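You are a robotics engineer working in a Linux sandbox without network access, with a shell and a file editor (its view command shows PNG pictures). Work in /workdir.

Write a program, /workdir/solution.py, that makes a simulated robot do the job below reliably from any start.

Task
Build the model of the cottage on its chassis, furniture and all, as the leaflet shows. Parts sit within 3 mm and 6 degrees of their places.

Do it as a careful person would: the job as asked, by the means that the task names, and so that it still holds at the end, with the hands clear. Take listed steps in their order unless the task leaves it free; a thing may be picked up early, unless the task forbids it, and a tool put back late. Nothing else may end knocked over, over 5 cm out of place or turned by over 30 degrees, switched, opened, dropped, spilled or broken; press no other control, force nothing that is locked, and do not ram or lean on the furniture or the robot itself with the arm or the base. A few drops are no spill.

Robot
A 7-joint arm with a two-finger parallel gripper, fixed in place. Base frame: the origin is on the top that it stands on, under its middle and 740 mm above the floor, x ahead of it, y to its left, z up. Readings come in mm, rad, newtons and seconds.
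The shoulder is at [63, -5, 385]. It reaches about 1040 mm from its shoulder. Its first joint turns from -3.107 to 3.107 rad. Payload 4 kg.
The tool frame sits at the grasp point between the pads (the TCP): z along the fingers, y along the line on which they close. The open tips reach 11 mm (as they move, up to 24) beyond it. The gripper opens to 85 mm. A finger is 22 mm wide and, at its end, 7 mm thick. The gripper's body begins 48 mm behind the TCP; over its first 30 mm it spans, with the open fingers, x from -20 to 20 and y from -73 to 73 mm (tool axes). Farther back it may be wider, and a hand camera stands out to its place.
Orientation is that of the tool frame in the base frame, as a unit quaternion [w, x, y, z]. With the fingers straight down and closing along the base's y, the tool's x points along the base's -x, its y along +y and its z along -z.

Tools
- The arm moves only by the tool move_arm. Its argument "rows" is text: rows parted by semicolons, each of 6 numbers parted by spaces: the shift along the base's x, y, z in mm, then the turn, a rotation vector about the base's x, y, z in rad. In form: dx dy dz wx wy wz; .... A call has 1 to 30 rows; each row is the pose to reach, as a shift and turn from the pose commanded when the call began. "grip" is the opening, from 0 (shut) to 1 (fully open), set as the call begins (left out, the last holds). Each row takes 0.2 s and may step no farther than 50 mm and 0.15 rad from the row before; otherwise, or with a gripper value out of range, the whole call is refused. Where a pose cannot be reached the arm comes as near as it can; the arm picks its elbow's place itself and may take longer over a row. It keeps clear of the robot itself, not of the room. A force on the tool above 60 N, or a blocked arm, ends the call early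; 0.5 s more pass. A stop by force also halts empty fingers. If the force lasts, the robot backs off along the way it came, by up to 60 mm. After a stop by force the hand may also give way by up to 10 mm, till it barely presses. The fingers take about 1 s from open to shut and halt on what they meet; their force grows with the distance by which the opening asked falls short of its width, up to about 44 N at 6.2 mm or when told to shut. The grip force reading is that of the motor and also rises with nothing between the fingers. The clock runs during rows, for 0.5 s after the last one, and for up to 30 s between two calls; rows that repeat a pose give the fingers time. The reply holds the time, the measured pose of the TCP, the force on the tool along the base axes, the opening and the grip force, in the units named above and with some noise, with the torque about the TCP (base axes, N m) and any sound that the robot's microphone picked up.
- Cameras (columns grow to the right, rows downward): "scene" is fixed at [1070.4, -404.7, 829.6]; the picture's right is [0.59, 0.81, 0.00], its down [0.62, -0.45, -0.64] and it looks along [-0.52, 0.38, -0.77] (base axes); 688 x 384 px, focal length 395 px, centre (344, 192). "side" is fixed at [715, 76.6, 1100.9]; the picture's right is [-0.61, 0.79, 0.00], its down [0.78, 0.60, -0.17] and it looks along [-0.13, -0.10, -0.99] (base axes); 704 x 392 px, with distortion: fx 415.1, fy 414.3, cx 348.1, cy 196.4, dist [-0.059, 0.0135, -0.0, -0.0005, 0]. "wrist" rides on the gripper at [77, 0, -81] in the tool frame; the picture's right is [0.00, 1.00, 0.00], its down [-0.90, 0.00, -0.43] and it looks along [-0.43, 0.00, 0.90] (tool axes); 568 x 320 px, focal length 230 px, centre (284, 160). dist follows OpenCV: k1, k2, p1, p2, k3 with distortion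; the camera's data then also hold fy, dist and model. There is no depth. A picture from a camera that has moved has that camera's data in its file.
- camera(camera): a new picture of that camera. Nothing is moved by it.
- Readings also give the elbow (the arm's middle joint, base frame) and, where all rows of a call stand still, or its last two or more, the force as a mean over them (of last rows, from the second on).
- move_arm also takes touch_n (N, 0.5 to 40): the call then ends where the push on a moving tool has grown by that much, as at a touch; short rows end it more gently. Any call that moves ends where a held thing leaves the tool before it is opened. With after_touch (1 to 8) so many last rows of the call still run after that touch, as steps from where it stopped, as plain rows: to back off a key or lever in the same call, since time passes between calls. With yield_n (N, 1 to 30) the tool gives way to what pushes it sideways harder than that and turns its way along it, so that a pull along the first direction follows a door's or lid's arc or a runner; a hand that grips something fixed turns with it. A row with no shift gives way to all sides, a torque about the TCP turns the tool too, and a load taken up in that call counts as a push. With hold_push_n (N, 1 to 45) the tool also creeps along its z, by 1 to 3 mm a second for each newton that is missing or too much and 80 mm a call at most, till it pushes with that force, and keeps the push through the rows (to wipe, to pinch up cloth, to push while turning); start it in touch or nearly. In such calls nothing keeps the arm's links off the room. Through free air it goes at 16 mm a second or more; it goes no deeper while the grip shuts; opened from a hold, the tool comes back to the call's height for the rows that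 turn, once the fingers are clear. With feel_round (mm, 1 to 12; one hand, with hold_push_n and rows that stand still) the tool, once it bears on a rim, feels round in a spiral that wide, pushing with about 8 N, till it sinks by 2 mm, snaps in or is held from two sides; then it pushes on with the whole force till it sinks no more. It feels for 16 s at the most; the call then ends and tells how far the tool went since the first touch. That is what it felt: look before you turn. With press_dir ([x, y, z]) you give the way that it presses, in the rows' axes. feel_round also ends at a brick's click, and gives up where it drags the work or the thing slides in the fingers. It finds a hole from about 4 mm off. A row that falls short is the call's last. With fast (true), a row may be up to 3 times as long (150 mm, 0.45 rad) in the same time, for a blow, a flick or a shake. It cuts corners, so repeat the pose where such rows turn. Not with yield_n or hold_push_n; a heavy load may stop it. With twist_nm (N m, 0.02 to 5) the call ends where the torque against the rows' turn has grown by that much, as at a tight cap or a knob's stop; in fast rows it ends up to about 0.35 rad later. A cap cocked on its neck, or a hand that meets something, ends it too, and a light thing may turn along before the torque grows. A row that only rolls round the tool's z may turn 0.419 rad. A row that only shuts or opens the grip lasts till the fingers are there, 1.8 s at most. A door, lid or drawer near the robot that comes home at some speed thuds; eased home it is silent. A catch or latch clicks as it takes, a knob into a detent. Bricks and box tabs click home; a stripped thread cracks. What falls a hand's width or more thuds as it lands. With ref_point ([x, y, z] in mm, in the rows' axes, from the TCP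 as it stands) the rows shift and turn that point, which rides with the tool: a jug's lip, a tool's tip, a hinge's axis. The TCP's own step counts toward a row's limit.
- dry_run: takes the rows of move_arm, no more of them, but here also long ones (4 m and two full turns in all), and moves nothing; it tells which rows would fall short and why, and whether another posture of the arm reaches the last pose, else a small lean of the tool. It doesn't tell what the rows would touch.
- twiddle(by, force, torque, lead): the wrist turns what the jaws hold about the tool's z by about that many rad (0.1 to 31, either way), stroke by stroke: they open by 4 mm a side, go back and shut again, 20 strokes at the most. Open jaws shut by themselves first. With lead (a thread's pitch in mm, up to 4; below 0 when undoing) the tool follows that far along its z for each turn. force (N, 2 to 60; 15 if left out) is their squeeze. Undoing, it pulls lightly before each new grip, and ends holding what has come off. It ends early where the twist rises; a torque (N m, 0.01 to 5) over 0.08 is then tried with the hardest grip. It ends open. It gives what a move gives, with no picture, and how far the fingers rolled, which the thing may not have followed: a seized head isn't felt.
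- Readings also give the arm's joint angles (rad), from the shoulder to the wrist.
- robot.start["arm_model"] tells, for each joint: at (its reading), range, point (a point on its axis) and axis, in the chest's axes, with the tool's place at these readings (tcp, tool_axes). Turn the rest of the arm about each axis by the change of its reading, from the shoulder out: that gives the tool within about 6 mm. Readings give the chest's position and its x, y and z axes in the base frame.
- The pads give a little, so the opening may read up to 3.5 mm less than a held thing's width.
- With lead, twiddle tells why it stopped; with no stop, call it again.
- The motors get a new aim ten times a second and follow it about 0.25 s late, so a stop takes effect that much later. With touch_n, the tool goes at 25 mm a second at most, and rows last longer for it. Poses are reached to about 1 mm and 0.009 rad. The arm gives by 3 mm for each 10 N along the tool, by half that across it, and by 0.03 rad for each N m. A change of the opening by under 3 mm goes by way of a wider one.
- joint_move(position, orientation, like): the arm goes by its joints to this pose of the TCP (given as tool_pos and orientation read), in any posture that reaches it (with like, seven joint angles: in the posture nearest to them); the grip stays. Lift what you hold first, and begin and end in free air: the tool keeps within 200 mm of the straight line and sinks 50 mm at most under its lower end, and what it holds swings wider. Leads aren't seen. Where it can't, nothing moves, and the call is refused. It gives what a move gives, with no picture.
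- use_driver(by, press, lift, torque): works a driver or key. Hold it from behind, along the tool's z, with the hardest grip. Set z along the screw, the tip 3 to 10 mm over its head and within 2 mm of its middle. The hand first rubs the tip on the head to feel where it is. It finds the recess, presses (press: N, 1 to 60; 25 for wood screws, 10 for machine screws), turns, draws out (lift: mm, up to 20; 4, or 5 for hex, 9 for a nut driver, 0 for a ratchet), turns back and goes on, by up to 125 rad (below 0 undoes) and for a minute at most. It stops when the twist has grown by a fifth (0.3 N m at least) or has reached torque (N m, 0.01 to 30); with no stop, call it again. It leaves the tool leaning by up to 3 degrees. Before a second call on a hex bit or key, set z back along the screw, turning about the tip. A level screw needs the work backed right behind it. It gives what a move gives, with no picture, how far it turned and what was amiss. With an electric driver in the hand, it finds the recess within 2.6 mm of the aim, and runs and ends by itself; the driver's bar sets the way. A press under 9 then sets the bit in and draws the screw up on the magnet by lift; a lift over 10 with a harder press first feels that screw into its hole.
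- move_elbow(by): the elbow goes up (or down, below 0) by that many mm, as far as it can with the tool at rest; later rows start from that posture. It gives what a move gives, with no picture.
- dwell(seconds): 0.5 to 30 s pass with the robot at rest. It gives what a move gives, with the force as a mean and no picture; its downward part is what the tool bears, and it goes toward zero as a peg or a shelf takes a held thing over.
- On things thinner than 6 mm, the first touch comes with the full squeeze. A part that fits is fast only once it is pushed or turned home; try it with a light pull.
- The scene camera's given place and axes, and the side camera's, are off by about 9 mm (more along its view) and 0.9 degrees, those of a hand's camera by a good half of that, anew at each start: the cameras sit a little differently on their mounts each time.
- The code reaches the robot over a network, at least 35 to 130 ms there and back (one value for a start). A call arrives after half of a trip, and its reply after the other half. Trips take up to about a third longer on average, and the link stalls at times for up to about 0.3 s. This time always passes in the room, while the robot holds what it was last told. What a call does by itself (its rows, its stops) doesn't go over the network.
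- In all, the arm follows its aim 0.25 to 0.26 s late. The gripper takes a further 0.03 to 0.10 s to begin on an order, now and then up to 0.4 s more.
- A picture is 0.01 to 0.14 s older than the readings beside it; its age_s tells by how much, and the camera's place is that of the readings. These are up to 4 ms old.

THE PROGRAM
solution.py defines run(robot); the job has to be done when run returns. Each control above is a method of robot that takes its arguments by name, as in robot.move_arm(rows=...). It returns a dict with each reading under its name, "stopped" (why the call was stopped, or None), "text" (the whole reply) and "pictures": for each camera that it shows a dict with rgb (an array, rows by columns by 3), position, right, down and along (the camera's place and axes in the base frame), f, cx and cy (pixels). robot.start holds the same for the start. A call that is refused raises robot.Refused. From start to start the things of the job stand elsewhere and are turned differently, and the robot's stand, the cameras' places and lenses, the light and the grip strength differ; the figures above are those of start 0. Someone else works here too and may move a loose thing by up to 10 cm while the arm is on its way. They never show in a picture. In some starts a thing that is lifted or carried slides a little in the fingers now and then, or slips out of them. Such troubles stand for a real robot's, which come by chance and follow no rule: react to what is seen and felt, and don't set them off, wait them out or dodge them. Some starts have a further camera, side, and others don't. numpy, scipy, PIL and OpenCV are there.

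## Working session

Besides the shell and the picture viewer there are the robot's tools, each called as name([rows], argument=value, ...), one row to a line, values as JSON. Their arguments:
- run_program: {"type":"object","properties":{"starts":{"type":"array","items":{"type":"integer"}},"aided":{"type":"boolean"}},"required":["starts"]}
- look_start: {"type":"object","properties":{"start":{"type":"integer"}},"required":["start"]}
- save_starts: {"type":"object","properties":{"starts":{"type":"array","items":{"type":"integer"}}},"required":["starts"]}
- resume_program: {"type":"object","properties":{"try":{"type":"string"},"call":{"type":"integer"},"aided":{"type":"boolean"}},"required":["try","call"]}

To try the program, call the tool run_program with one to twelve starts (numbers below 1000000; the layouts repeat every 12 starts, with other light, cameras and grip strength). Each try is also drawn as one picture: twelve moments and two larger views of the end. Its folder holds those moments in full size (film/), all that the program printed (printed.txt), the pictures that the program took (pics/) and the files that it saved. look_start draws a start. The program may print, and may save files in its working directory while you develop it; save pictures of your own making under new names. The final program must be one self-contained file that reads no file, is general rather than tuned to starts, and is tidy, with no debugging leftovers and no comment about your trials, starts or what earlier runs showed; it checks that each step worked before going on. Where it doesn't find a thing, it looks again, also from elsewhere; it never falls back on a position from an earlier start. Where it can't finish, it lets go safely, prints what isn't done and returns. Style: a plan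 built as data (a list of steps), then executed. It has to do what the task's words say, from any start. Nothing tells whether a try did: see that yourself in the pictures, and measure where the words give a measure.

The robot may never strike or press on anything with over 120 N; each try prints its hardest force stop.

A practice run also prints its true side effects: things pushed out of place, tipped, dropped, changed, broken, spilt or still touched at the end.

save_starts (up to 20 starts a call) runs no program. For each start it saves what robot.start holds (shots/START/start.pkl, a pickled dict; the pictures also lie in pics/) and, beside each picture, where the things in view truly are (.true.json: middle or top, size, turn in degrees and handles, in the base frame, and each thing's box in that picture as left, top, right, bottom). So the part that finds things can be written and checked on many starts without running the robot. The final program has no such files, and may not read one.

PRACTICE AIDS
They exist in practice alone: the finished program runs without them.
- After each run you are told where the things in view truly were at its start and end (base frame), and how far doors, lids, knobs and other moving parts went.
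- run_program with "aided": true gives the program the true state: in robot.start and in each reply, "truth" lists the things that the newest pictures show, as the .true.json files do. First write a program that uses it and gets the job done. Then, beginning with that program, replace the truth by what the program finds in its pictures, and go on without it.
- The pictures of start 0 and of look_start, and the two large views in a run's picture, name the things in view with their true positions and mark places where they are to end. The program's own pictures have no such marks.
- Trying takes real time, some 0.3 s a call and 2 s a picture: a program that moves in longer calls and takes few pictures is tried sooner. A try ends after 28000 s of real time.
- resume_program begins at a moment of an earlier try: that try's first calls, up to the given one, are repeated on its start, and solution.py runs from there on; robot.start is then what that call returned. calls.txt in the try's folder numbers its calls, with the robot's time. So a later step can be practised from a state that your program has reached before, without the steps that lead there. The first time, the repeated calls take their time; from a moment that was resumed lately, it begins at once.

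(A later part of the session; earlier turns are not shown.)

```bash
cd /workdir && cat src/s3_kit.py && cat src/s6_arm.py
```

```text
# ---------------------------------------------------------------- the kit (origins: middle of the underside)

DECK = 46.0
TAB = 10.0
FLOOR = DECK - TAB
SQUARE = [(1, 1), (1, -1), (-1, 1), (-1, -1)]


@dataclass(frozen=True)
class Grip:
    """Where the pads take a part: their middle, the height of their tips, the axis they close on, the width."""
    x: float
    y: float
    tips: float
    axis: str
    width: float
    cost: float = 0.0


@dataclass(frozen=True, eq=False)
class Kind:
    """A part's shape, its grips, how many turns of it look alike, and how clearly its edges show once it is in place."""
    shape: Shape
    grips: list
    symmetry: int = 1
    clarity: float = 1.0


def panel(tab, spans, paint="lime", **faces):
    faces = faces or {"front": "green", "back": "beige"}
    return Shape(box(tab / 2, 3, (0, TAB)), *[box(x, 3, (TAB, top), paint, **faces) for x, top in spans])


def panel_grips(top, *places):
    return [Grip(x, 0, max(top - bite, TAB + 6), "y", 6, 3 * rank + cost)
            for rank, x in enumerate(places) for bite, cost in ((31, 0), (24, 4))]


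BED = Kind(Shape(box(23.8, 18.8, (0, 22.8), "brown"), box((-23.8, -21), 18.8, (22.8, 36), "brown"),
                 box((-21, 23.6), 18.5, (22.8, 24.4), "blue"), box((-19.3, -10.2), (2.4, 16.8), (24.4, 27.7), "white"),
                 box((-19.3, -10.2), (-16.8, -2.4), (24.4, 27.7), "white"), spacing=3),
           [Grip(0, 0, 13.5, "y", 38), Grip(0, 0, 13.5, "x", 48, 4)])
KITCHEN = Kind(Shape(box(29, (-20, -2), (0, 33), "white"), box((11, 29), (-2, 20), (0, 33), "white"),
                     box((-29, 31), (-20, -1), (33, 35), "counter"), box((11.5, 31), (-1, 21), (33, 35), "counter"),
                     box((-12, 8), (-16.3, -1), (35, 35.1)), spacing=3),
               [Grip(-6, -10.5, 14, "y", 19), Grip(1, -10, 14, "x", 60, 4), Grip(19, 0.5, 14, "y", 41, 8)])
SOFA = Kind(Shape(box(22.7, 9.8, (0, 20.7), "orange"), box(22.7, (4.5, 9.8), (20.7, 32.3), "orange"),
                  *[box(x, (-9.8, 4.5), (20.7, 26.4), "orange") for x in ((18.6, 22.7), (-22.7, -18.6))], spacing=3),
            [Grip(0, 0, 13, "y", 20), Grip(0, 0, 13, "x", 46, 4)])
WINDOW = Kind(Shape(box(25.8, (-11.3, 1.3), (0, 37.7), "white", front="other"),
                    box(20.3, (1.3, 9.2), (0, 37.7), "white"), box(25.8, (9.2, 12), (0, 29.5)), spacing=3),
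              [Grip(0, 0.35, 14, "y", 23.3), Grip(0, -12, 16, "x", 52, 25)])
STAIR = Kind(Shape(box(14, 12, (0, 14), "brown"), box(14, (-4, 12), (14, 22), "brown"),
                   box(14, (4, 12), (22, 30), "brown"), spacing=3),
             [Grip(0, 0, 13, "x", 28)], clarity=0.65)
CHIMNEY = Kind(Shape(box(7, 7, (0, 34), "stone"), box(8.5, 8.5, (34, 38), "dark"), spacing=3),
               [Grip(0, 0, 18, "y", 17)], symmetry=4)
PORCH_ROOF = Kind(Shape(gable((-28, 28), 60, 6.5, 9.5, 28.5), box(16, 40, (0, 6.5))),
                  [Grip(0, y, 9, "x", 55, abs(y) / 4) for y in (0, 18, -18)], symmetry=2)
MAIN_ROOF = Kind(Shape(gable((-100, 100), 60, 7, 9, 28), box(88, 44, (0, 7)), box((-70, 30), 20, (15, 45), "other"),
                       gable((-72.3, 32.5), 22.8, 45, 47.3, 53.2), box((55, 77), 11, (20, 39), "dark"),
                       hollow(66, 0, 14, 14, 39), spacing=5),
                 [Grip(x, 0, 27, "y", 44, abs(x) / 5) for x in (0, 15, -20, -40)])
POST = Kind(Shape(box(5, 5, (0, 78), "brown"), spacing=3),
            [Grip(x, 0, tips, "y", 10, abs(x) / 2 + cost) for x in (0, 4, -4) for tips, cost in ((49, 0), (58, 4))], symmetry=4)
LONG_WALL = Kind(panel(150, [(95, 78)]), panel_grips(78, 0, 25, -25))
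NOTCHED_WALL = Kind(panel(130, [((-95, -6), 78), ((-6, 36), 40), ((36, 95), 78)]), panel_grips(78, -22, -40, 52))
END_WALL = Kind(panel(60, [(44.5, 78)]), panel_grips(78, 0, 20, -20))
ENTRANCE_WALL = Kind(panel(50, [(44.5, 78)]), panel_grips(78, 0, 20, -20))
PARTITION = Kind(panel(40, [(44.5, 70)], "cream", top="cream"), panel_grips(70, 0, 20, -20))
RAILING = Kind(panel(56, [(39, 38)], "brown", top="brown"), panel_grips(38, 0, 15, -15), symmetry=2)

POCKETS = [(0, 48, 150, 6), (0, -48, 130, 6), (-92, 0, 6, 60), (-24, 0, 6, 40), (92, 0, 6, 50), (152, 0, 6, 56),
           (-59, 0, 48, 38), (54, 30, 46, 20), (15, -32, 58, 18), (35, -21, 18, 40),
           *[(131 + 21 * i, 46 * j, 10, 10) for i, j in SQUARE]]
TOW_BAR = [unseen(box((-138, -134), 2, (16, 43))),
           *[unseen(box((0, 46), 1.7, (31, 34.5))).moved(flat(-137, 0, 0, yaw)) for yaw in (36, -36)]]
CHASSIS = Shape(box((-147, 179), (-89.3, 73), (0, 16), top="gravel"), hollow(131, -71.3, 28, 24, 16, 7),
                box((-100, 163), 57, (FLOOR, DECK), "wood"), *[hollow(*pocket, DECK) for pocket in POCKETS],
                *TOW_BAR)
ROBOT_STAND = Shape(box((-125, 124), (-130, 220), (72, 101)), box(80, 80, (0, 72)), box((-95, -25), (130, 200), (101, 900)),
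                    box((5, 115), 55, (101, 330)), spacing=12)
BEHIND_BENCH = Shape(box(2000, (340, 2000), (0, 2000)), spacing=500)
PAGE = pose((0, 0, 2), about("x", 60))
LEAFLET = Shape(box(211, (0, 299), (-2, 0)).moved(PAGE), box((75, 197), (10, 72), (0, 0.1), "dark").moved(PAGE), spacing=8)
# The print on the leaflet's page, as blots: middle, half width, half height, darkness.
BLOTS = [(-80, 279, 125, 10, 1.0), (-132, 213, 52, 22, 1.8), (2, 212, 42, 22, 1.0), (138, 205, 34, 20, 0.8),
         (-134, 124, 32, 26, 1.3), (2, 124, 40, 24, 1.0), (138, 124, 32, 26, 1.4),
         (-134, 38, 34, 24, 1.0), (2, 45, 48, 30, 2.4), (136, 41, 68, 34, 2.8)]


@dataclass(frozen=True)
class Step:
    """One part: its stage in the leaflet, its place on the chassis (x, y, z, yaw), how deep it goes in there, how far
    aside it comes down, from where the hand looks past it, and the holder that it waits in with its place there."""
    stage: int
    name: str
    kind: Kind
    place: tuple
    depth: float = TAB
    aside: tuple = (0, 0, 0)
    peek: tuple = (0, 0, 0)
    holder: str = ""
    slot: tuple = (0, 0)


PLAN = [
    Step(2, "sofa", SOFA, (54, 30, FLOOR, 0)),
    Step(2, "kitchen", KITCHEN, (15, -21, FLOOR, 0)),
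    Step(2, "bed", BED, (-59, 0, FLOOR, 0)),
    Step(3, "entrance wall", ENTRANCE_WALL, (92, 0, FLOOR, 90), holder="rack", slot=(57, -25, 8)),
    Step(3, "end wall", END_WALL, (-92, 0, FLOOR, -90), holder="rack", slot=(-57, -25, 8)),
    Step(3, "partition", PARTITION, (-24, 0, FLOOR, 90), holder="rack", slot=(-57, -80, 8)),
    Step(4, "notched wall", NOTCHED_WALL, (0, -48, FLOOR, 0), aside=(0, -4, 0), holder="rack", slot=(0, 30, 8)),
    Step(4, "long wall", LONG_WALL, (0, 48, FLOOR, 180), aside=(0, 4, 0), holder="rack", slot=(0, 85, 8)),
    Step(5, "railing", RAILING, (152, 0, FLOOR, 90), holder="rack", slot=(57, -80, 8)),
    *[Step(5, f"post {n + 1}", POST, (131 + 21 * i, 46 * j, FLOOR, 0), aside=(0, 2 * j, 0), holder="post stand",
           slot=(22 * i, 22 * j, 8)) for n, (i, j) in enumerate(SQUARE)],
    Step(5, "window", WINDOW, (15, -53.15, FLOOR + 40, 0), depth=38),
    Step(6, "porch roof", PORCH_ROOF, (131, 0, FLOOR + 71.5, 0), depth=6.5),
    Step(6, "main roof", MAIN_ROOF, (0, 0, FLOOR + 71.5, 0), depth=7, peek=(0, -130, 0)),
    Step(7, "steps", STAIR, (131, -71.3, 9, 0), depth=7, aside=(0, -3, 0)),
    Step(7, "chimney", CHIMNEY, (66, 0, FLOOR + 100, 0)),
]


def holder(name, half):
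    """A wooden block with a slot for the foot of each part that waits in it."""
    feet = [(step.slot[:2], np.ptp(step.kind.shape.solids[0].corners, axis=0)[:2]) for step in PLAN if step.holder == name]
    return Shape(box(half, half, (0, 18), "wood"), *[hollow(*at, *size, 18) for at, size in feet], spacing=5)


HOLDERS = {"rack": (holder("rack", 105), 1), "post stand": (holder("post stand", 40), 4)}
SEARCH_ORDER = ["rack", "main roof", "post stand", "porch roof", "bed", "sofa", "steps", "window", "kitchen", "chimney"]


# ---------------------------------------------------------------- the hand (tool frame)

DOWN = np.diag([-1.0, 1.0, -1.0])
MOUNT = pose((77, 0, -82), about("y", -25.5) @ about("z", 90))


def tip_reach(opening):
    """How far the finger tips stand out beyond the TCP."""
    return np.sqrt(57.15 ** 2 - (opening / 2 - 5.4) ** 2) - 32.5


@functools.lru_cache(maxsize=None)
def fingers(opening):
    a, tip = opening / 2, tip_reach(opening)
    crank = np.radians(33) - np.arcsin((a - 5.4) / 57.15)
    y, z = 37.5 + 32 * np.cos(crank), 32 * np.sin(crank) - 83
    links = np.array([(8, -93), (y, z - 7), (y, z + 4), (a + 32, tip - 47), (a + 13, tip - 39), (a + 2, tip - 39)])
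    right = [box(11, (a, a + 7.5), (tip - 38, tip)),
             Solid((-13.5, 13.5), [(a + 2, tip - 50), (a + 31, tip - 57), (a + 31, tip - 45), (a + 10, tip - 16)], "other"),
             Solid((-20, 20), links[ConvexHull(links).vertices], "other")]
    return Shape(*right, *[solid.moved(flat(0, 0, 0, 180)) for solid in right], spacing=6)


@functools.lru_cache(maxsize=None)
def hand(opening):
    return Shape(*fingers(opening).solids, box(20, 45, (-78, -48)), box(44, 44, (-310, -78)),
                 box((40, 102), 17, (-115, -68)), box((-77, -37), 22, (-132, -78)), box((40, 102), 50, (-178, -128)),
                 spacing=9)

# ---------------------------------------------------------------- the arm

FULL_OPENING = 85.0
STRETCH = (256.0, 724.0)


def line(A, B, step=40.0, turning=7.5):
    """Poses along the straight way from A to B, without A."""
    mm, degrees = gap(A, B)
    count = int(np.ceil(max(mm / step, degrees / turning, 1)))
    turn = rotvec(B[:3, :3] @ A[:3, :3].T)
    return [pose(A[:3, 3] + (B[:3, 3] - A[:3, 3]) * t, rotation(turn * t) @ A[:3, :3])
            for t in np.arange(1, count + 1) / count]


def through(*poses, step=40.0):
    return [T for A, B in zip(poses, poses[1:]) if max(gap(A, B)) > 1e-3 for T in line(A, B, step)]


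class Arm:
    """The arm with its hand and camera; aim is the pose last commanded, held a body in the tool frame, and lost the
    pose at which a part last left the fingers."""

    def __init__(self, robot):
        self.robot, self.reply = robot, robot.start
        self.aim, self.exact = self.now, False
        self.held, self.held_width, self.lost = None, 0.0, None
        self.lens, self.out_of_bounds = Lens(MOUNT), []
        model = robot.start["arm_model"]
        joints = np.array(model["point"]) + robot.start["chest position"]
        self.shoulder = np.r_[joints[0, :2], joints[1, 2]]
        self.hand = np.linalg.norm(np.subtract(model["tcp"], model["point"][5]))
        self.upper, self.fore = [np.linalg.norm(joints[i + 2] - joints[i]) for i in (1, 3)]

    @property
    def now(self):
        w, x, y, z = self.reply["orientation"]
        return pose(self.reply["tool_pos"], Rotation.from_quat([x, y, z, w]).as_matrix())

    @property
    def opening(self):
        return float(self.reply["grip_width"])

    @property
    def angles(self):
        return np.array(self.reply["joint angles"], float)

    @property
    def wrist_over(self):
        """Whether the wrist has come out of a lean upside down."""
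        return bool(abs(self.angles[4]) > 1.8 and self.angles[5] < -0.2)

    @property
    def twisted(self):
        """Whether the wrist is upside down, or the shoulder has swung round to face backward."""
        (swivel, pitch), bearing = self.angles[:2], np.radians(self.polar(self.now)[0])
        return self.wrist_over or abs(swivel - bearing) > 1.7 and (pitch < -0.3 or abs(swivel) > 2.8)

    def polar(self, T):
        """A tool pose as the wrist's bearing and radius, the TCP's height, the lean (two angles) and the roll."""
        wrist = T[:3, 3] - self.hand * T[:3, 2] - self.shoulder
        bearing = np.degrees(np.arctan2(wrist[1], wrist[0]))
        R = about("z", -bearing) @ T[:3, :3]
        lean = unit(np.cross([0, 0, -1], R[:, 2])) * np.arccos(np.clip(-R[2, 2], -1, 1))
        roll = wrap(180 + yaw_of(rotation(-lean) @ R @ DOWN))
        return np.array([bearing, np.hypot(*wrist[:2]), T[2, 3], lean[0], lean[1], roll])

    def unpolar(self, values):
        """The tool pose for such values, drawn in or pushed out to where the wrist can be."""
        bearing, radius, height, lean_x, lean_y, roll = values
        R = about("z", bearing) @ rotation([lean_x, lean_y, 0]) @ about("z", roll - 180) @ DOWN
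        level = height - self.hand * R[2, 2] - self.shoulder[2]
        radius = np.clip(radius, *np.sqrt(np.maximum(np.square(STRETCH) - level ** 2, 150 ** 2)))
        return at_height(pose(self.shoulder + about("z", bearing)[:, 0] * radius + self.hand * R[:, 2], R), height)

    def reaches(self, T):
        """Whether the stretch of the arm and the place and bend of the wrist stay inside their bounds."""
        wrist = T[:3, 3] - self.hand * T[:3, 2] - self.shoulder
        stretch, radius = np.linalg.norm(wrist), np.hypot(*wrist[:2])
        if not STRETCH[0] < stretch < STRETCH[1] or any(
                zone.distance(np.array([wrist + self.shoulder]))[0] < 0 for zone in self.out_of_bounds):
            return False
        rise = np.arctan2(wrist[2], radius) - np.arccos((self.fore ** 2 + stretch ** 2 - self.upper ** 2)
                                                        / (2 * self.fore * stretch))
        forearm = np.r_[np.cos(rise) * wrist[:2] / radius, np.sin(rise)]
        bend = np.degrees(np.arccos(np.clip(forearm @ T[:3, 2], -1, 1)))
        return bend < 110

    def swing(self, T, step=40.0):
        """Poses on the way from the aim to a tool pose that goes round the shoulder and keeps the last joint in range."""
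        a, b = self.polar(self.aim), self.polar(T)
        if abs(a[5]) > 120 and self.angles[6] * np.sign(a[5]) < -2:
            a[5] -= 360 * np.sign(a[5])
        fine = [self.unpolar(a + (b - a) * t) for t in np.linspace(0, 1, 11)]
        mm, degrees = np.max([gap(P, Q) for P, Q in zip(fine, fine[1:])], axis=0) * 10
        count = int(np.ceil(max(mm / step, degrees / 7.5, 1)))
        return [self.unpolar(a + (b - a) * t) for t in np.arange(1, count) / count] + [T]

    def lifted(self, T, height):
        return T if T[2, 3] >= height else self.unpolar(self.polar(at_height(T, height)))

    def rows(self, poses):
        steps = [np.r_[T[:3, 3] - self.aim[:3, 3], rotvec(T[:3, :3] @ self.aim[:3, :3].T)] for T in poses]
        return ";".join(" ".join(f"{value:.5f}" for value in step) for step in steps)

    def note(self, reply):
        self.reply = reply
        if self.held and (abs(self.opening - self.held_width) > 3 or "left the tool" in (reply["stopped"] or "")):
            self.held, self.lost, self.aim, self.exact = None, self.now @ self.held.pose, self.now, False
            raise Trouble("it slipped from the fingers")

    def follow(self, poses, opening=None, **options):
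        """Move through the poses; False if the arm stopped early or fell short."""
        if opening is not None:
            options["grip"] = float(np.clip(opening / FULL_OPENING, 0, 1))
        poses = [T for A, B in zip([self.aim, *poses], poses) for T in line(A, B, 48, 8.4)]
        for first in range(0, len(poses), 28):
            batch = poses[first:first + 28]
            self.note(self.robot.move_arm(rows=self.rows(batch), **options))
            short = self.reply["stopped"] or "out of reach" in self.reply["text"]
            if short and not {"touch_n", "feel_round"} & set(options): trace("SHORT", self.reply["stopped"] or [l for l in self.reply["text"].split("\n") if "out of reach" in l])  # dev
            if short or "hold_push_n" in options:
                self.aim, self.exact = self.now, False
                return not short
            self.aim = batch[-1]
        return True

    def go(self, *poses, step=40.0, **options):
        """Move along straight lines and come to rest."""
        return self.follow(through(self.aim, *poses, step=step) + [poses[-1]] * 2, **options)

    def set_fingers(self, opening):
        self.follow([self.aim], opening=opening)

    def take_posture(self, T, angles):
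        """Go to a tool pose by the joints, in the posture nearest to these angles; False if that can't be done."""
        x, y, z, w = Rotation.from_matrix(T[:3, :3]).as_quat().tolist()
        try:
            self.note(self.robot.joint_move(position=T[:3, 3].tolist(), orientation=[w, x, y, z], like=angles.tolist()))
        except self.robot.Refused:
            import sys; trace("refused", str(sys.exc_info()[1])[:200])  # dev
            return False
        self.aim, self.exact = T, True
        return True

    def settle(self, within=0.8):
        """In free air, a move by the joints ends closer than rows do, also after a move by feel."""
        if not self.exact or gap(self.now, self.aim)[0] > within:
            self.take_posture(self.aim, self.angles)

    def raise_elbow(self):
        """Bring the elbow back up where a leaning tool has swung it aside."""
        if abs((self.reply["elbow"] - self.shoulder) @ about("z", self.polar(self.now)[0])[:, 1]) > 105:
            trace("elbow", (self.reply["elbow"] - self.shoulder) @ about("z", self.polar(self.now)[0])[:, 1])  # dev
            self.note(self.robot.move_elbow(by=300))
            self.aim, self.exact = self.now, False

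    def look(self):
        picture = self.robot.camera(camera="wrist")["pictures"]["wrist"]
        carrier = pose(self.reply["tool_pos"], camera_pose(picture)[:3, :3] @ MOUNT[:3, :3].T)
        return View(picture, self.lens, carrier, Body(fingers(round(self.opening)), carrier))

    def look_from_outside(self):
        picture = self.robot.camera(camera="scene")["pictures"]["scene"]
        return View(picture, Lens(camera_pose(picture)), np.eye(4), Body(hand(round(self.opening)), self.now))
```

```bash
cd /workdir && cat src/s7_plans.py
```

```text
# ---------------------------------------------------------------- what stands on the table, and ways to take it

HOVER = 70.0
RISES = (15, 25, 35, 45, 60, 80, 105)
WIDEST = 79.0
MOST_LEAN = 70.0
DRAG, FINGER_FRICTION = 0.47, 0.58


@dataclass(eq=False)
class Thing:
    """Something on the table, with the parts that stand in it (by name, as bodies in its frame)."""
    shape: Shape
    pose: np.ndarray
    symmetry: int = 1
    riders: dict = field(default_factory=dict)

    def rider(self, name):
        return Body(self.riders[name].shape, self.pose @ self.riders[name].pose)

    def pieces(self, *without):
        return [Body(self.shape, self.pose)] + [self.rider(name) for name in self.riders if name not in without]

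    def whole(self):
        return Body(joined(self.shape, *self.riders.values()), self.pose)


class Table:
    """Where in an area the table is known to be: between the kit's bodies, and where the views show it bare."""
    CELL = 5.0

    def __init__(self, area, views, kit, others):
        self.frame = area.frame @ pose((area.xs[0], area.ys[0], 0))
        size = tuple(int((high - low) / self.CELL) for low, high in (area.xs, area.ys))
        bare = shown = np.zeros(size[::-1], np.float32)
        for view in views:
            free = np.float32(Canvas(view, CHASSIS, kit + others).free * (view.all_rays()[..., 2] < -0.4))
            bare = bare + view.warp(free * (likeness(view, ["table"])[0] > 0.02), self.frame, self.CELL, size)
            shown = shown + view.warp(free, self.frame, self.CELL, size)
        known = np.uint8(cv2.blur(bare - 0.6 * shown, (3, 3)) > 0.1)
        cv2.fillConvexPoly(known, cv2.convexHull(np.int32(self.cells(np.vstack([body.cloud for body in kit])))), 2)
        hidden = ndimage.binary_closing(known, iterations=5) & (shown < 0.7)
        patches = ndimage.label(ndimage.binary_opening(known | hidden, iterations=3))[0]
        known = np.pad(patches == patches[known == 2].max(), 1)
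        self.depth = (ndimage.distance_transform_edt(known) - ndimage.distance_transform_edt(~known)) * self.CELL

    def cells(self, points):
        return apply(inverse(self.frame), points)[..., :2] / self.CELL + 0.5

    def within(self, points):
        """How far points lie inside the known table (below 0: outside)."""
        return lookup(self.depth, self.cells(points) + 1) - self.CELL / 2


def backed(T, by):
    return shifted(T, -by * T[:3, 2])


def turned(T, degrees, centre):
    """The pose turned round the upright through a point."""
    return flat(*centre[:2], 0, degrees) @ pose((-centre[0], -centre[1], 0)) @ T


def twins(T, symmetry):
    """The poses in which a part looks as it does in this one."""
    return [T @ flat(0, 0, 0, yaw) for yaw in range(0, 360, 360 // symmetry)]


def nearest_twin(T, symmetry, to):
    return min(twins(T, symmetry), key=lambda twin: gap(twin, to)[1])


def lean_of(tool):
    return np.degrees(np.arccos(np.clip(-tool[2, 2], -1, 1)))


@dataclass(eq=False)
class Hold:
    """A way to hold a part: the tool's pose in the part's frame, the width between the pads, how much wider they
    open for it, and the angle by which the closing fingers turn the part where it stands."""
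    tool: np.ndarray
    width: float
    cost: float
    spare: float = 16.0
    skew: float = 0.0

    @property
    def wide(self):
        return int(min(self.width + self.spare + abs(self.skew), FULL_OPENING))

    @property
    def loose(self):
        return int(min(self.width + 6, FULL_OPENING))

    def aligned(self, part):
        return turned(part.pose, self.skew, part.middle) if self.skew else part.pose

    def grasp(self, part):
        return self.aligned(part) @ self.tool

    def centred(self, seen):
        """A part's pose in the tool frame, with only those departures from this hold that the pads allow."""
        off = seen @ self.tool
        return nudge(np.r_[off[:3, 3] * (1, 0, 1), rotvec(off) * (0, 1, 0)]) @ inverse(self.tool)


def tool_axes(axis, flip, lean):
    """The tool's axes in a part's frame, with the pads closing along one of the part's axes."""
    closing = {"x": about("z", 90), "y": np.eye(3), "z": about("x", 90)}[axis]
    return closing @ about("z", flip) @ about("y", lean) @ DOWN


@functools.lru_cache(maxsize=None)
def holds(kind):
    """The holds with which a part can be set into its place."""
    found = []
    for grip, flip, lean in itertools.product(kind.grips, (0, 180), range(-60, 61, 5)):
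        R = tool_axes(grip.axis, flip, lean)
        tips = np.array([grip.x, grip.y, grip.tips + 11 * abs(np.sin(np.radians(lean)))]) + 8 * R[:, 2] * (1, 1, 0)
        found += [Hold(twin @ pose(tips - R[:, 2] * tip_reach(grip.width), R), grip.width, grip.cost)
                  for twin in twins(np.eye(4), 4)[:1 + (kind.symmetry == 4)]]
    return found


def pinches(kind):
    """Points round which the pads may meet opposite faces of a part, each with the axis and the width."""
    yield from ((np.array([grip.x, grip.y, grip.tips + 8]), grip.axis, grip.width) for grip in kind.grips)
    thin = np.ptp(kind.shape.corners[:, 1]) < 7
    for corners in [kind.shape.corners] + [solid.corners for solid in kind.shape.solids] * bool(thin):
        size, middle = np.ptp(corners, axis=0), (corners.min(0) + corners.max(0)) / 2
        ticks = [np.linspace(10 - span / 2, span / 2 - 10, 3 + 2 * (span > 100)) if span > 22 else [0] for span in size]
        for k in np.flatnonzero((size <= WIDEST) & (size > (0 if corners is kind.shape.corners else 25))):
            for shift in itertools.product(*[[0] if i == k else along for i, along in enumerate(ticks)]):
                yield middle + shift, "xyz"[k], size[k]


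@functools.lru_cache(maxsize=None)
def odd_holds(kind):
    """Holds from all round, for a part that has fallen over."""
    pad = np.array([(x, 0, z) for x in np.arange(-10, 11, 2.0) for z in np.arange(-23, 0, 2.0)])
    part, found = Body(kind.shape, np.eye(4)), []
    for (point, axis, width), lean, bite in itertools.product(pinches(kind), range(0, 360, 15), (8, 2, -1, -4, -8)):
        R = tool_axes(axis, 0, lean)
        for aside in (0, 7, -7) if axis == "x" and width > 25 else (0,):
            tips = pose(point + R[:, 2] * bite + R[:, 0] * aside, R)
            tool = backed(tips, tip_reach(width))
            touch = np.all([kind.shape.distance(apply(tips, pad + (0, side * (width / 2 - 2.1), 0))) < 0
                            for side in (1, -1)], axis=0)
            if touch.sum() >= 5 and part.clearance(Body(fingers(int(width) + 5), tool)) > 0.5:
                lever = np.linalg.norm(np.cross(apply(tips, pad[touch].mean(0)) - kind.shape.middle, R[:, 1]))
                cost = 10 + lever / 4 + 150 / touch.sum() + max(width - 72, 0)
                found += [Hold(tool @ flat(0, 0, 0, flip), width, cost, spare=11) for flip in (0, 180)]
    return found


@dataclass(eq=False)
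class Rest:
    """A pose in which a part can be stood, the quarter turns it takes to right it, and whether it needs a slot for that."""
    pose: np.ndarray
    rank: int
    wobbly: bool


def rests(shape):
    size = shape.high - shape.low
    for k, degrees in ((0, 0), (0, 90), (0, -90), (1, 90), (1, -90)):
        R = about("xy"[k], degrees)
        corners = (shape.corners - shape.middle) @ R.T
        feet = corners[corners[:, 2] < corners[:, 2].min() + 0.5, :2]
        if not degrees or min(*feet.max(0), *-feet.min(0)) > 2:
            yield Rest(pose((0, 0, -corners[:, 2].min()) - R @ shape.middle, R),
                       bool(degrees) + bool(degrees and size[k] > WIDEST), np.ptp(corners[:, 2]) > 20 * size.min())


@dataclass(eq=False)
class Carry:
    """How a part gets on from where it lies: the hold, the shifts that lift it free, and its end pose; that is its
    "place", a stop on the "table", or a stop on end in the "slot" of its place."""
    hold: Hold
    lift: list
    goal: np.ndarray
    to: str


@dataclass(eq=False)
class Shove:
    """How the shut fingers slide a part: from where, by what shift, and whether they bear on its top to do so."""
    start: np.ndarray
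    shift: np.ndarray
    bearing: bool


class Planner:
    """Finds carries for a part among the other bodies: to one of its goal poses, or first to a stop.
    It keeps away from the misses, tool poses in which the fingers have failed to get hold."""

    def __init__(self, arm, kind, part, goals, bodies, table, misses=()):
        self.arm, self.kind, self.part, self.goals = arm, kind, part, goals
        self.bodies, self.table, self.misses = bodies, table, misses
        self.rests = list(rests(kind.shape))
        for name in ("room_to_take", "room_to_leave", "way_out", "stops", "leads_on"):
            setattr(self, name, functools.lru_cache(maxsize=None)(getattr(self, name)))

    def plan(self):
        return self.direct(self.part, 32) or self.relay() or self.direct(self.part, np.inf)

    def room_to_take(self, part, hold):
        """The hand's clearance on its way to a hold; 0 where it has too little, or does not reach."""
        grasp, least = hold.grasp(part), np.inf
        missed = any(max(gap(nearest_twin(grasp, 2, miss), miss)) < 12 for miss in self.misses)
        if missed or not (self.arm.reaches(grasp) and self.arm.reaches(backed(grasp, HOVER))):
            return 0
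        for by, bodies in ((0, []), (0, [part]), (0, self.bodies), (25, [part, *self.bodies]), (HOVER, self.bodies)):
            least = min(least, room([Body(hand(hold.wide), backed(grasp, by))], bodies))
            if least < 1.8:
                return 0
        return least * (room([Body(hand(int(hold.width)), grasp)], self.bodies) > 0.5)

    def room_to_leave(self, end, hold):
        """The hand's clearance where it lets go of a part and backs off; 0 where it has too little."""
        release, least = end.pose @ hold.tool, np.inf
        if not all(map(self.arm.reaches, (release, raised(release, 45), raised(release, 90), backed(release, HOVER)))):
            return 0
        for T in (release, raised(release, 30), backed(release, 30), backed(release, HOVER)):
            least = min(least, room([Body(hand(hold.loose), T)], self.bodies))
            if least < 1.5:
                return 0
        return least

    def way_out(self, part, hold):
        """The shifts that lead the held part up from among its neighbours, stepping aside where need be, or None."""
        needs = [min(3, part.clearance(body) - 1) for body in self.bodies]
        queue, seen = [(0, [(0, 0, 0)])], set()
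        while queue and len(seen) < 150:
            effort, way = heapq.heappop(queue)
            x, y, level = way[-1]
            if way[-1] in seen:
                continue
            seen.add(way[-1])
            moved = Body(part.shape, shifted(hold.aligned(part), (x, y, RISES[level])))
            tool = moved.pose @ hold.tool
            if ((level > 4 or self.arm.reaches(tool)) and room([Body(hand(int(hold.width)), tool)], self.bodies) > 2
                    and all(moved.clearance(body) > (3 if x or y else need) for body, need in zip(self.bodies, needs))):
                if level == len(RISES) - 1:
                    last = next(k for k, place in enumerate(way) if place[:2] == (x, y))
                    return [np.array([x, y, RISES[level]]) for x, y, level in way[:last + 1]]
                heapq.heappush(queue, (effort - 1, way + [(x, y, level + 1)]))
                for dx, dy in ((15, 0), (-15, 0), (0, 15), (0, -15)) if level <= 4 else ():
                    heapq.heappush(queue, (effort + 1, way + [(x + dx, y + dy, level)]))
        return None

    def strain(self, part, hold, end):
        """What a carry costs for its tight places and for the turning of the wrist; inf where it is not open."""
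        least = self.room_to_leave(end, hold)
        least = least and min(least, self.room_to_take(part, hold))
        if not least or self.way_out(part, hold) is None:
            return np.inf
        rolls = np.array([self.arm.polar(T)[5] for T in (self.arm.aim, hold.grasp(part), end.pose @ hold.tool)])
        return (3 * max(6 - least, 0) + 0.2 * np.linalg.norm(self.way_out(part, hold)[-1][:2])
                + 0.004 * np.abs(np.diff(rolls)).sum() + 0.3 * (np.abs(rolls[1:]) - 160).clip(0).sum())

    def offers(self, part, some_holds, some_rests):
        """Pairs of a hold and a rest to end in, each with its price for the hold, the rank and the leans; cheapest first."""
        found = []
        for hold in some_holds:
            first = lean_of(hold.grasp(part))
            for rest in some_rests if first <= MOST_LEAN else ():
                if (last := lean_of(rest.pose @ hold.tool)) <= MOST_LEAN:
                    found.append((60 * rest.rank + hold.cost + 0.2 * (first + last), hold, rest))
        return sorted(found, key=lambda offer: offer[0])

    def direct(self, part, limit):
        """The cheapest carry straight to a goal, or None if there is none under the limit."""
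        best = None
        for price, hold, _ in self.offers(part, holds(self.kind), self.rests[:1]):
            for goal in self.goals:
                if price < limit and (cost := price + self.strain(part, hold, goal)) < limit:
                    limit, best = cost, Carry(hold, self.way_out(part, hold), goal.pose, "place")
        return best

    def stops(self, rest):
        """The part in one of its rests, turned all ways, on the roomiest spots of the table or else along its slot."""
        shape, spots = self.kind.shape, self.arm.shoulder * (1, 1, 0) + lattice(725, 25)
        if rest.wobbly:
            found = [Body(shape, T @ rest.pose) for x in (0, 24, -24) for T in twins(self.goals[0].pose @ flat(x, 0), 2)]
            return [stop for stop in found if room([stop], self.bodies) > -1]
        inside = self.table.within(spots)
        free = np.min([body.distance(spots + (0, 0, z)) for body in self.bodies for z in (8, 80)], axis=0)
        merit = (np.minimum(free, 80) + np.minimum(inside, 30) - 0.05 * np.linalg.norm(spots - self.part.middle, axis=1)
                 - 0.1 * np.abs(np.linalg.norm((spots - self.arm.shoulder)[:, :2], axis=1) - 520))
        merit[(inside < 5) | (free < 15)] = -np.inf
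        found = []
        for _ in range(8):
            spot = spots[merit.argmax()]
            merit[np.linalg.norm(spots - spot, axis=1) < 55] = -np.inf
            for yaw in range(0, 360, 30):
                stop = Body(shape, flat(*spot[:2], 0, yaw_of(self.goals[0].pose) + yaw) @ rest.pose)
                if self.table.within(stop.cloud).min() > -15 and all(stop.clearance(body) > 12 for body in self.bodies):
                    found.append(stop)
        return found

    def turnings(self, part, below):
        """The holds that can be had on a part, each with a rest under some rank in which it can set the part down."""
        options = [*holds(self.kind), *(odd_holds(self.kind) if part.pose[2, 2] < 0.99 else ())]
        if part.pose[2, 2] > 0.99 and part.bounds[0][2] < 2:
            options += [replace(hold, skew=skew, cost=hold.cost + 0.6 * abs(skew))
                        for hold in options for skew in (12, -12, 24, -24)]
        for _, hold, rest in self.offers(part, options, [rest for rest in self.rests if rest.rank < below]):
            if room([Body(hand(hold.loose), rest.pose @ hold.tool)], []) > 1.5 and self.room_to_take(part, hold):
                yield hold, rest

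    def leads_on(self, stop, rank):
        """Whether the part can be brought on from a stop: to a goal, or to a more upright rest."""
        return bool(next(self.turnings(stop, rank), None) if rank else self.direct(stop, 32))

    def relay(self):
        """A carry to the most upright stop that leads on, or None."""
        part, tries = self.part, collections.Counter()
        for hold, rest in self.turnings(part, 1 if part.pose[2, 2] > 0.99 else 3):
            tries[rest] += 1
            stops = self.stops(rest) if tries[rest] <= (80 if rest.wobbly else 8) else []
            for cost, stop in sorted([(self.strain(part, hold, stop), stop) for stop in stops], key=lambda item: item[0])[:12]:
                if cost < np.inf and self.leads_on(stop, rest.rank):
                    return Carry(hold, self.way_out(part, hold), stop.pose, "slot" if rest.wobbly else "table")
        return None

    def stop_for(self, hold):
        """A pose on the table for the part that is in the hand, as upright as may be and best one that leads on, or None."""
        stops = [(rest.rank, len(self.arm.swing(stop.pose @ hold.tool)), stop)
                 for rest in self.rests if not rest.wobbly and lean_of(rest.pose @ hold.tool) <= MOST_LEAN + 5
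                 for stop in self.stops(rest) if self.room_to_leave(stop, hold)]
        stops.sort(key=lambda item: item[:2])
        return next(itertools.chain((stop.pose for rank, _, stop in stops[:24] if self.leads_on(stop, rank)),
                                    (stop.pose for _, _, stop in stops)), None)

    def openness(self, part):
        """How free the space would be round and over a part, from 0 to 2, if it came to lie on what is under its middle."""
        level = ground(part.middle + lattice(12, 24), self.bodies).min()
        patch = part.cloud[::4] * (1, 1, 0) + (0, 0, level)
        return sum(np.min([body.distance(patch + (0, 0, rise)) for body in self.bodies], axis=0).clip(0, rise).mean() / rise
                   for rise in (20, 55))

    def slides(self, way):
        """The shifts by which the part can slide along a way, if need be uphill, each with the openness there."""
        part, rise, found = self.part, 2.0, []
        needs = [min(2, part.clearance(body) - 1) for body in self.bodies]
        least = [min(self.table.within(part.middle), 25), min(self.table.within(part.cloud).min(), 0) - 20]
        for far in range(5, 201, 5):
            moved = (Body(part.shape, shifted(part.pose, far * way + (0, 0, rise + more))) for more in (0, 1.5, 3))
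            moved = next((it for it in moved if all(it.clearance(body) > need for body, need in zip(self.bodies, needs))), None)
            if not moved or self.table.within(moved.middle) < least[0] - 6 or self.table.within(moved.cloud).min() < least[1]:
                break
            rise = moved.middle[2] - part.middle[2]
            if far % 20 == 0:
                found.append((self.openness(moved) - far / 1000, far * way + (0, 0, rise - 2)))
        return sorted(found, key=lambda slide: -slide[0])

    def sweeps(self, start, shift, least):
        """Whether the shut fingers reach a pose, and have room to come down there and go on by a shift."""
        way = [backed(start, HOVER), backed(start, 25), start, *line(start, shifted(start, shift), 15)]
        return (all(self.arm.reaches(T) and abs(self.arm.polar(T)[5]) < 165 for T in (way[0], way[2], way[-1]))
                and all(room([Body(hand(0), T)], self.bodies) > least for T in way[::-1]))

    def draw_for(self, shift):
        """A shove in which the shut fingers bear on the part and draw it along, where they would not slip, or None."""
        part, eye = self.part, self.part.middle + (0, 0, 2000)
        rays = unit(part.middle + lattice(part.shape.radius, part.shape.radius / 12) - eye)
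        depth, face = part.shape.cast(part.local(eye), rays @ part.pose[:3, :3])
        normals = part.shape.normals.reshape(-1, 3)[face] @ part.pose[:3, :3].T
        firm = (face >= 0) & (normals @ unit((0, 0, 1) - DRAG * unit(shift * (1, 1, 0))) > np.cos(np.arctan(FINGER_FRICTION)))
        tops = eye + rays[firm] * depth[firm, None]
        tops = tops[np.argsort(np.linalg.norm((tops - part.middle - 5 * unit(shift))[:, :2], axis=1))]
        tops = tops[np.geomspace(1, len(tops), 6).astype(int) - 1] if len(tops) > 20 else []
        yaws = yaw_of(self.goals[0].pose) + np.arange(0, 360, 30)
        for top, lean, yaw in itertools.product(tops, (0, 12, 25), yaws):
            R = about("z", yaw) @ about("y", lean) @ DOWN
            press = pose(top, R) @ pose((10 * np.sign(R[2, 0].round(2)), 0, -tip_reach(0)))
            if self.sweeps(press, shift, 3):
                return Shove(press, shift, True)
        return None

    def push_for(self, shift):
        """A shove in which the shut fingers come down behind the part and push it along, or None."""
        part, way = self.part, unit(shift * (1, 1, 0))
        behind = np.arange(part.shape.radius + 20, 0, -1.5)
        for height, lean, yaw in itertools.product(np.arange(part.bounds[0][2] + 2.5, part.bounds[1][2] - 2, 3), (0, 15), (0, 90, 180, 270)):
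            R = about("z", np.degrees(np.arctan2(way[1], way[0])) + yaw) @ about("y", lean) @ DOWN
            tips = pose(np.r_[part.middle[:2], height + 11 * abs(R[2, 0])], R) @ pose((0, 0, -tip_reach(0)))
            gaps = np.array([part.clearance(Body(fingers(0), shifted(tips, -by * way))) for by in behind])
            if gaps.min() < -2.4:
                start = shifted(tips, -behind[max(np.argmax(gaps < 3.5) - 1, 0)] * way)
                if self.sweeps(start, shift * (1, 1, 0) + 4 * way, 1.6):
                    return Shove(start, shift * (1, 1, 0) + 4 * way, False)
        return None

    def shove(self):
        """A shove that brings the part into the open, if it can be to where it offers a hold; None if there is none."""
        headings = [flat(*self.part.middle[:2], 0, yaw_of(self.goals[0].pose) + yaw) for yaw in range(0, 360, 8)]
        ways = [T[:3, 0] for T in headings if all(max(gap(T, miss)) > 20 for miss in self.misses)]
        slides = sorted([slide for way in ways for slide in self.slides(way)[:3]], key=lambda slide: -slide[0])
        second_best = None
        for _, shift in slides[:40]:
            offers_hold = next(self.turnings(Body(self.part.shape, shifted(self.part.pose, shift)), 3), None)
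            if (offers_hold or not second_best) and (shove := self.draw_for(shift) or self.push_for(shift)):
                if offers_hold:
                    return shove
                second_best = shove
        return second_best
```

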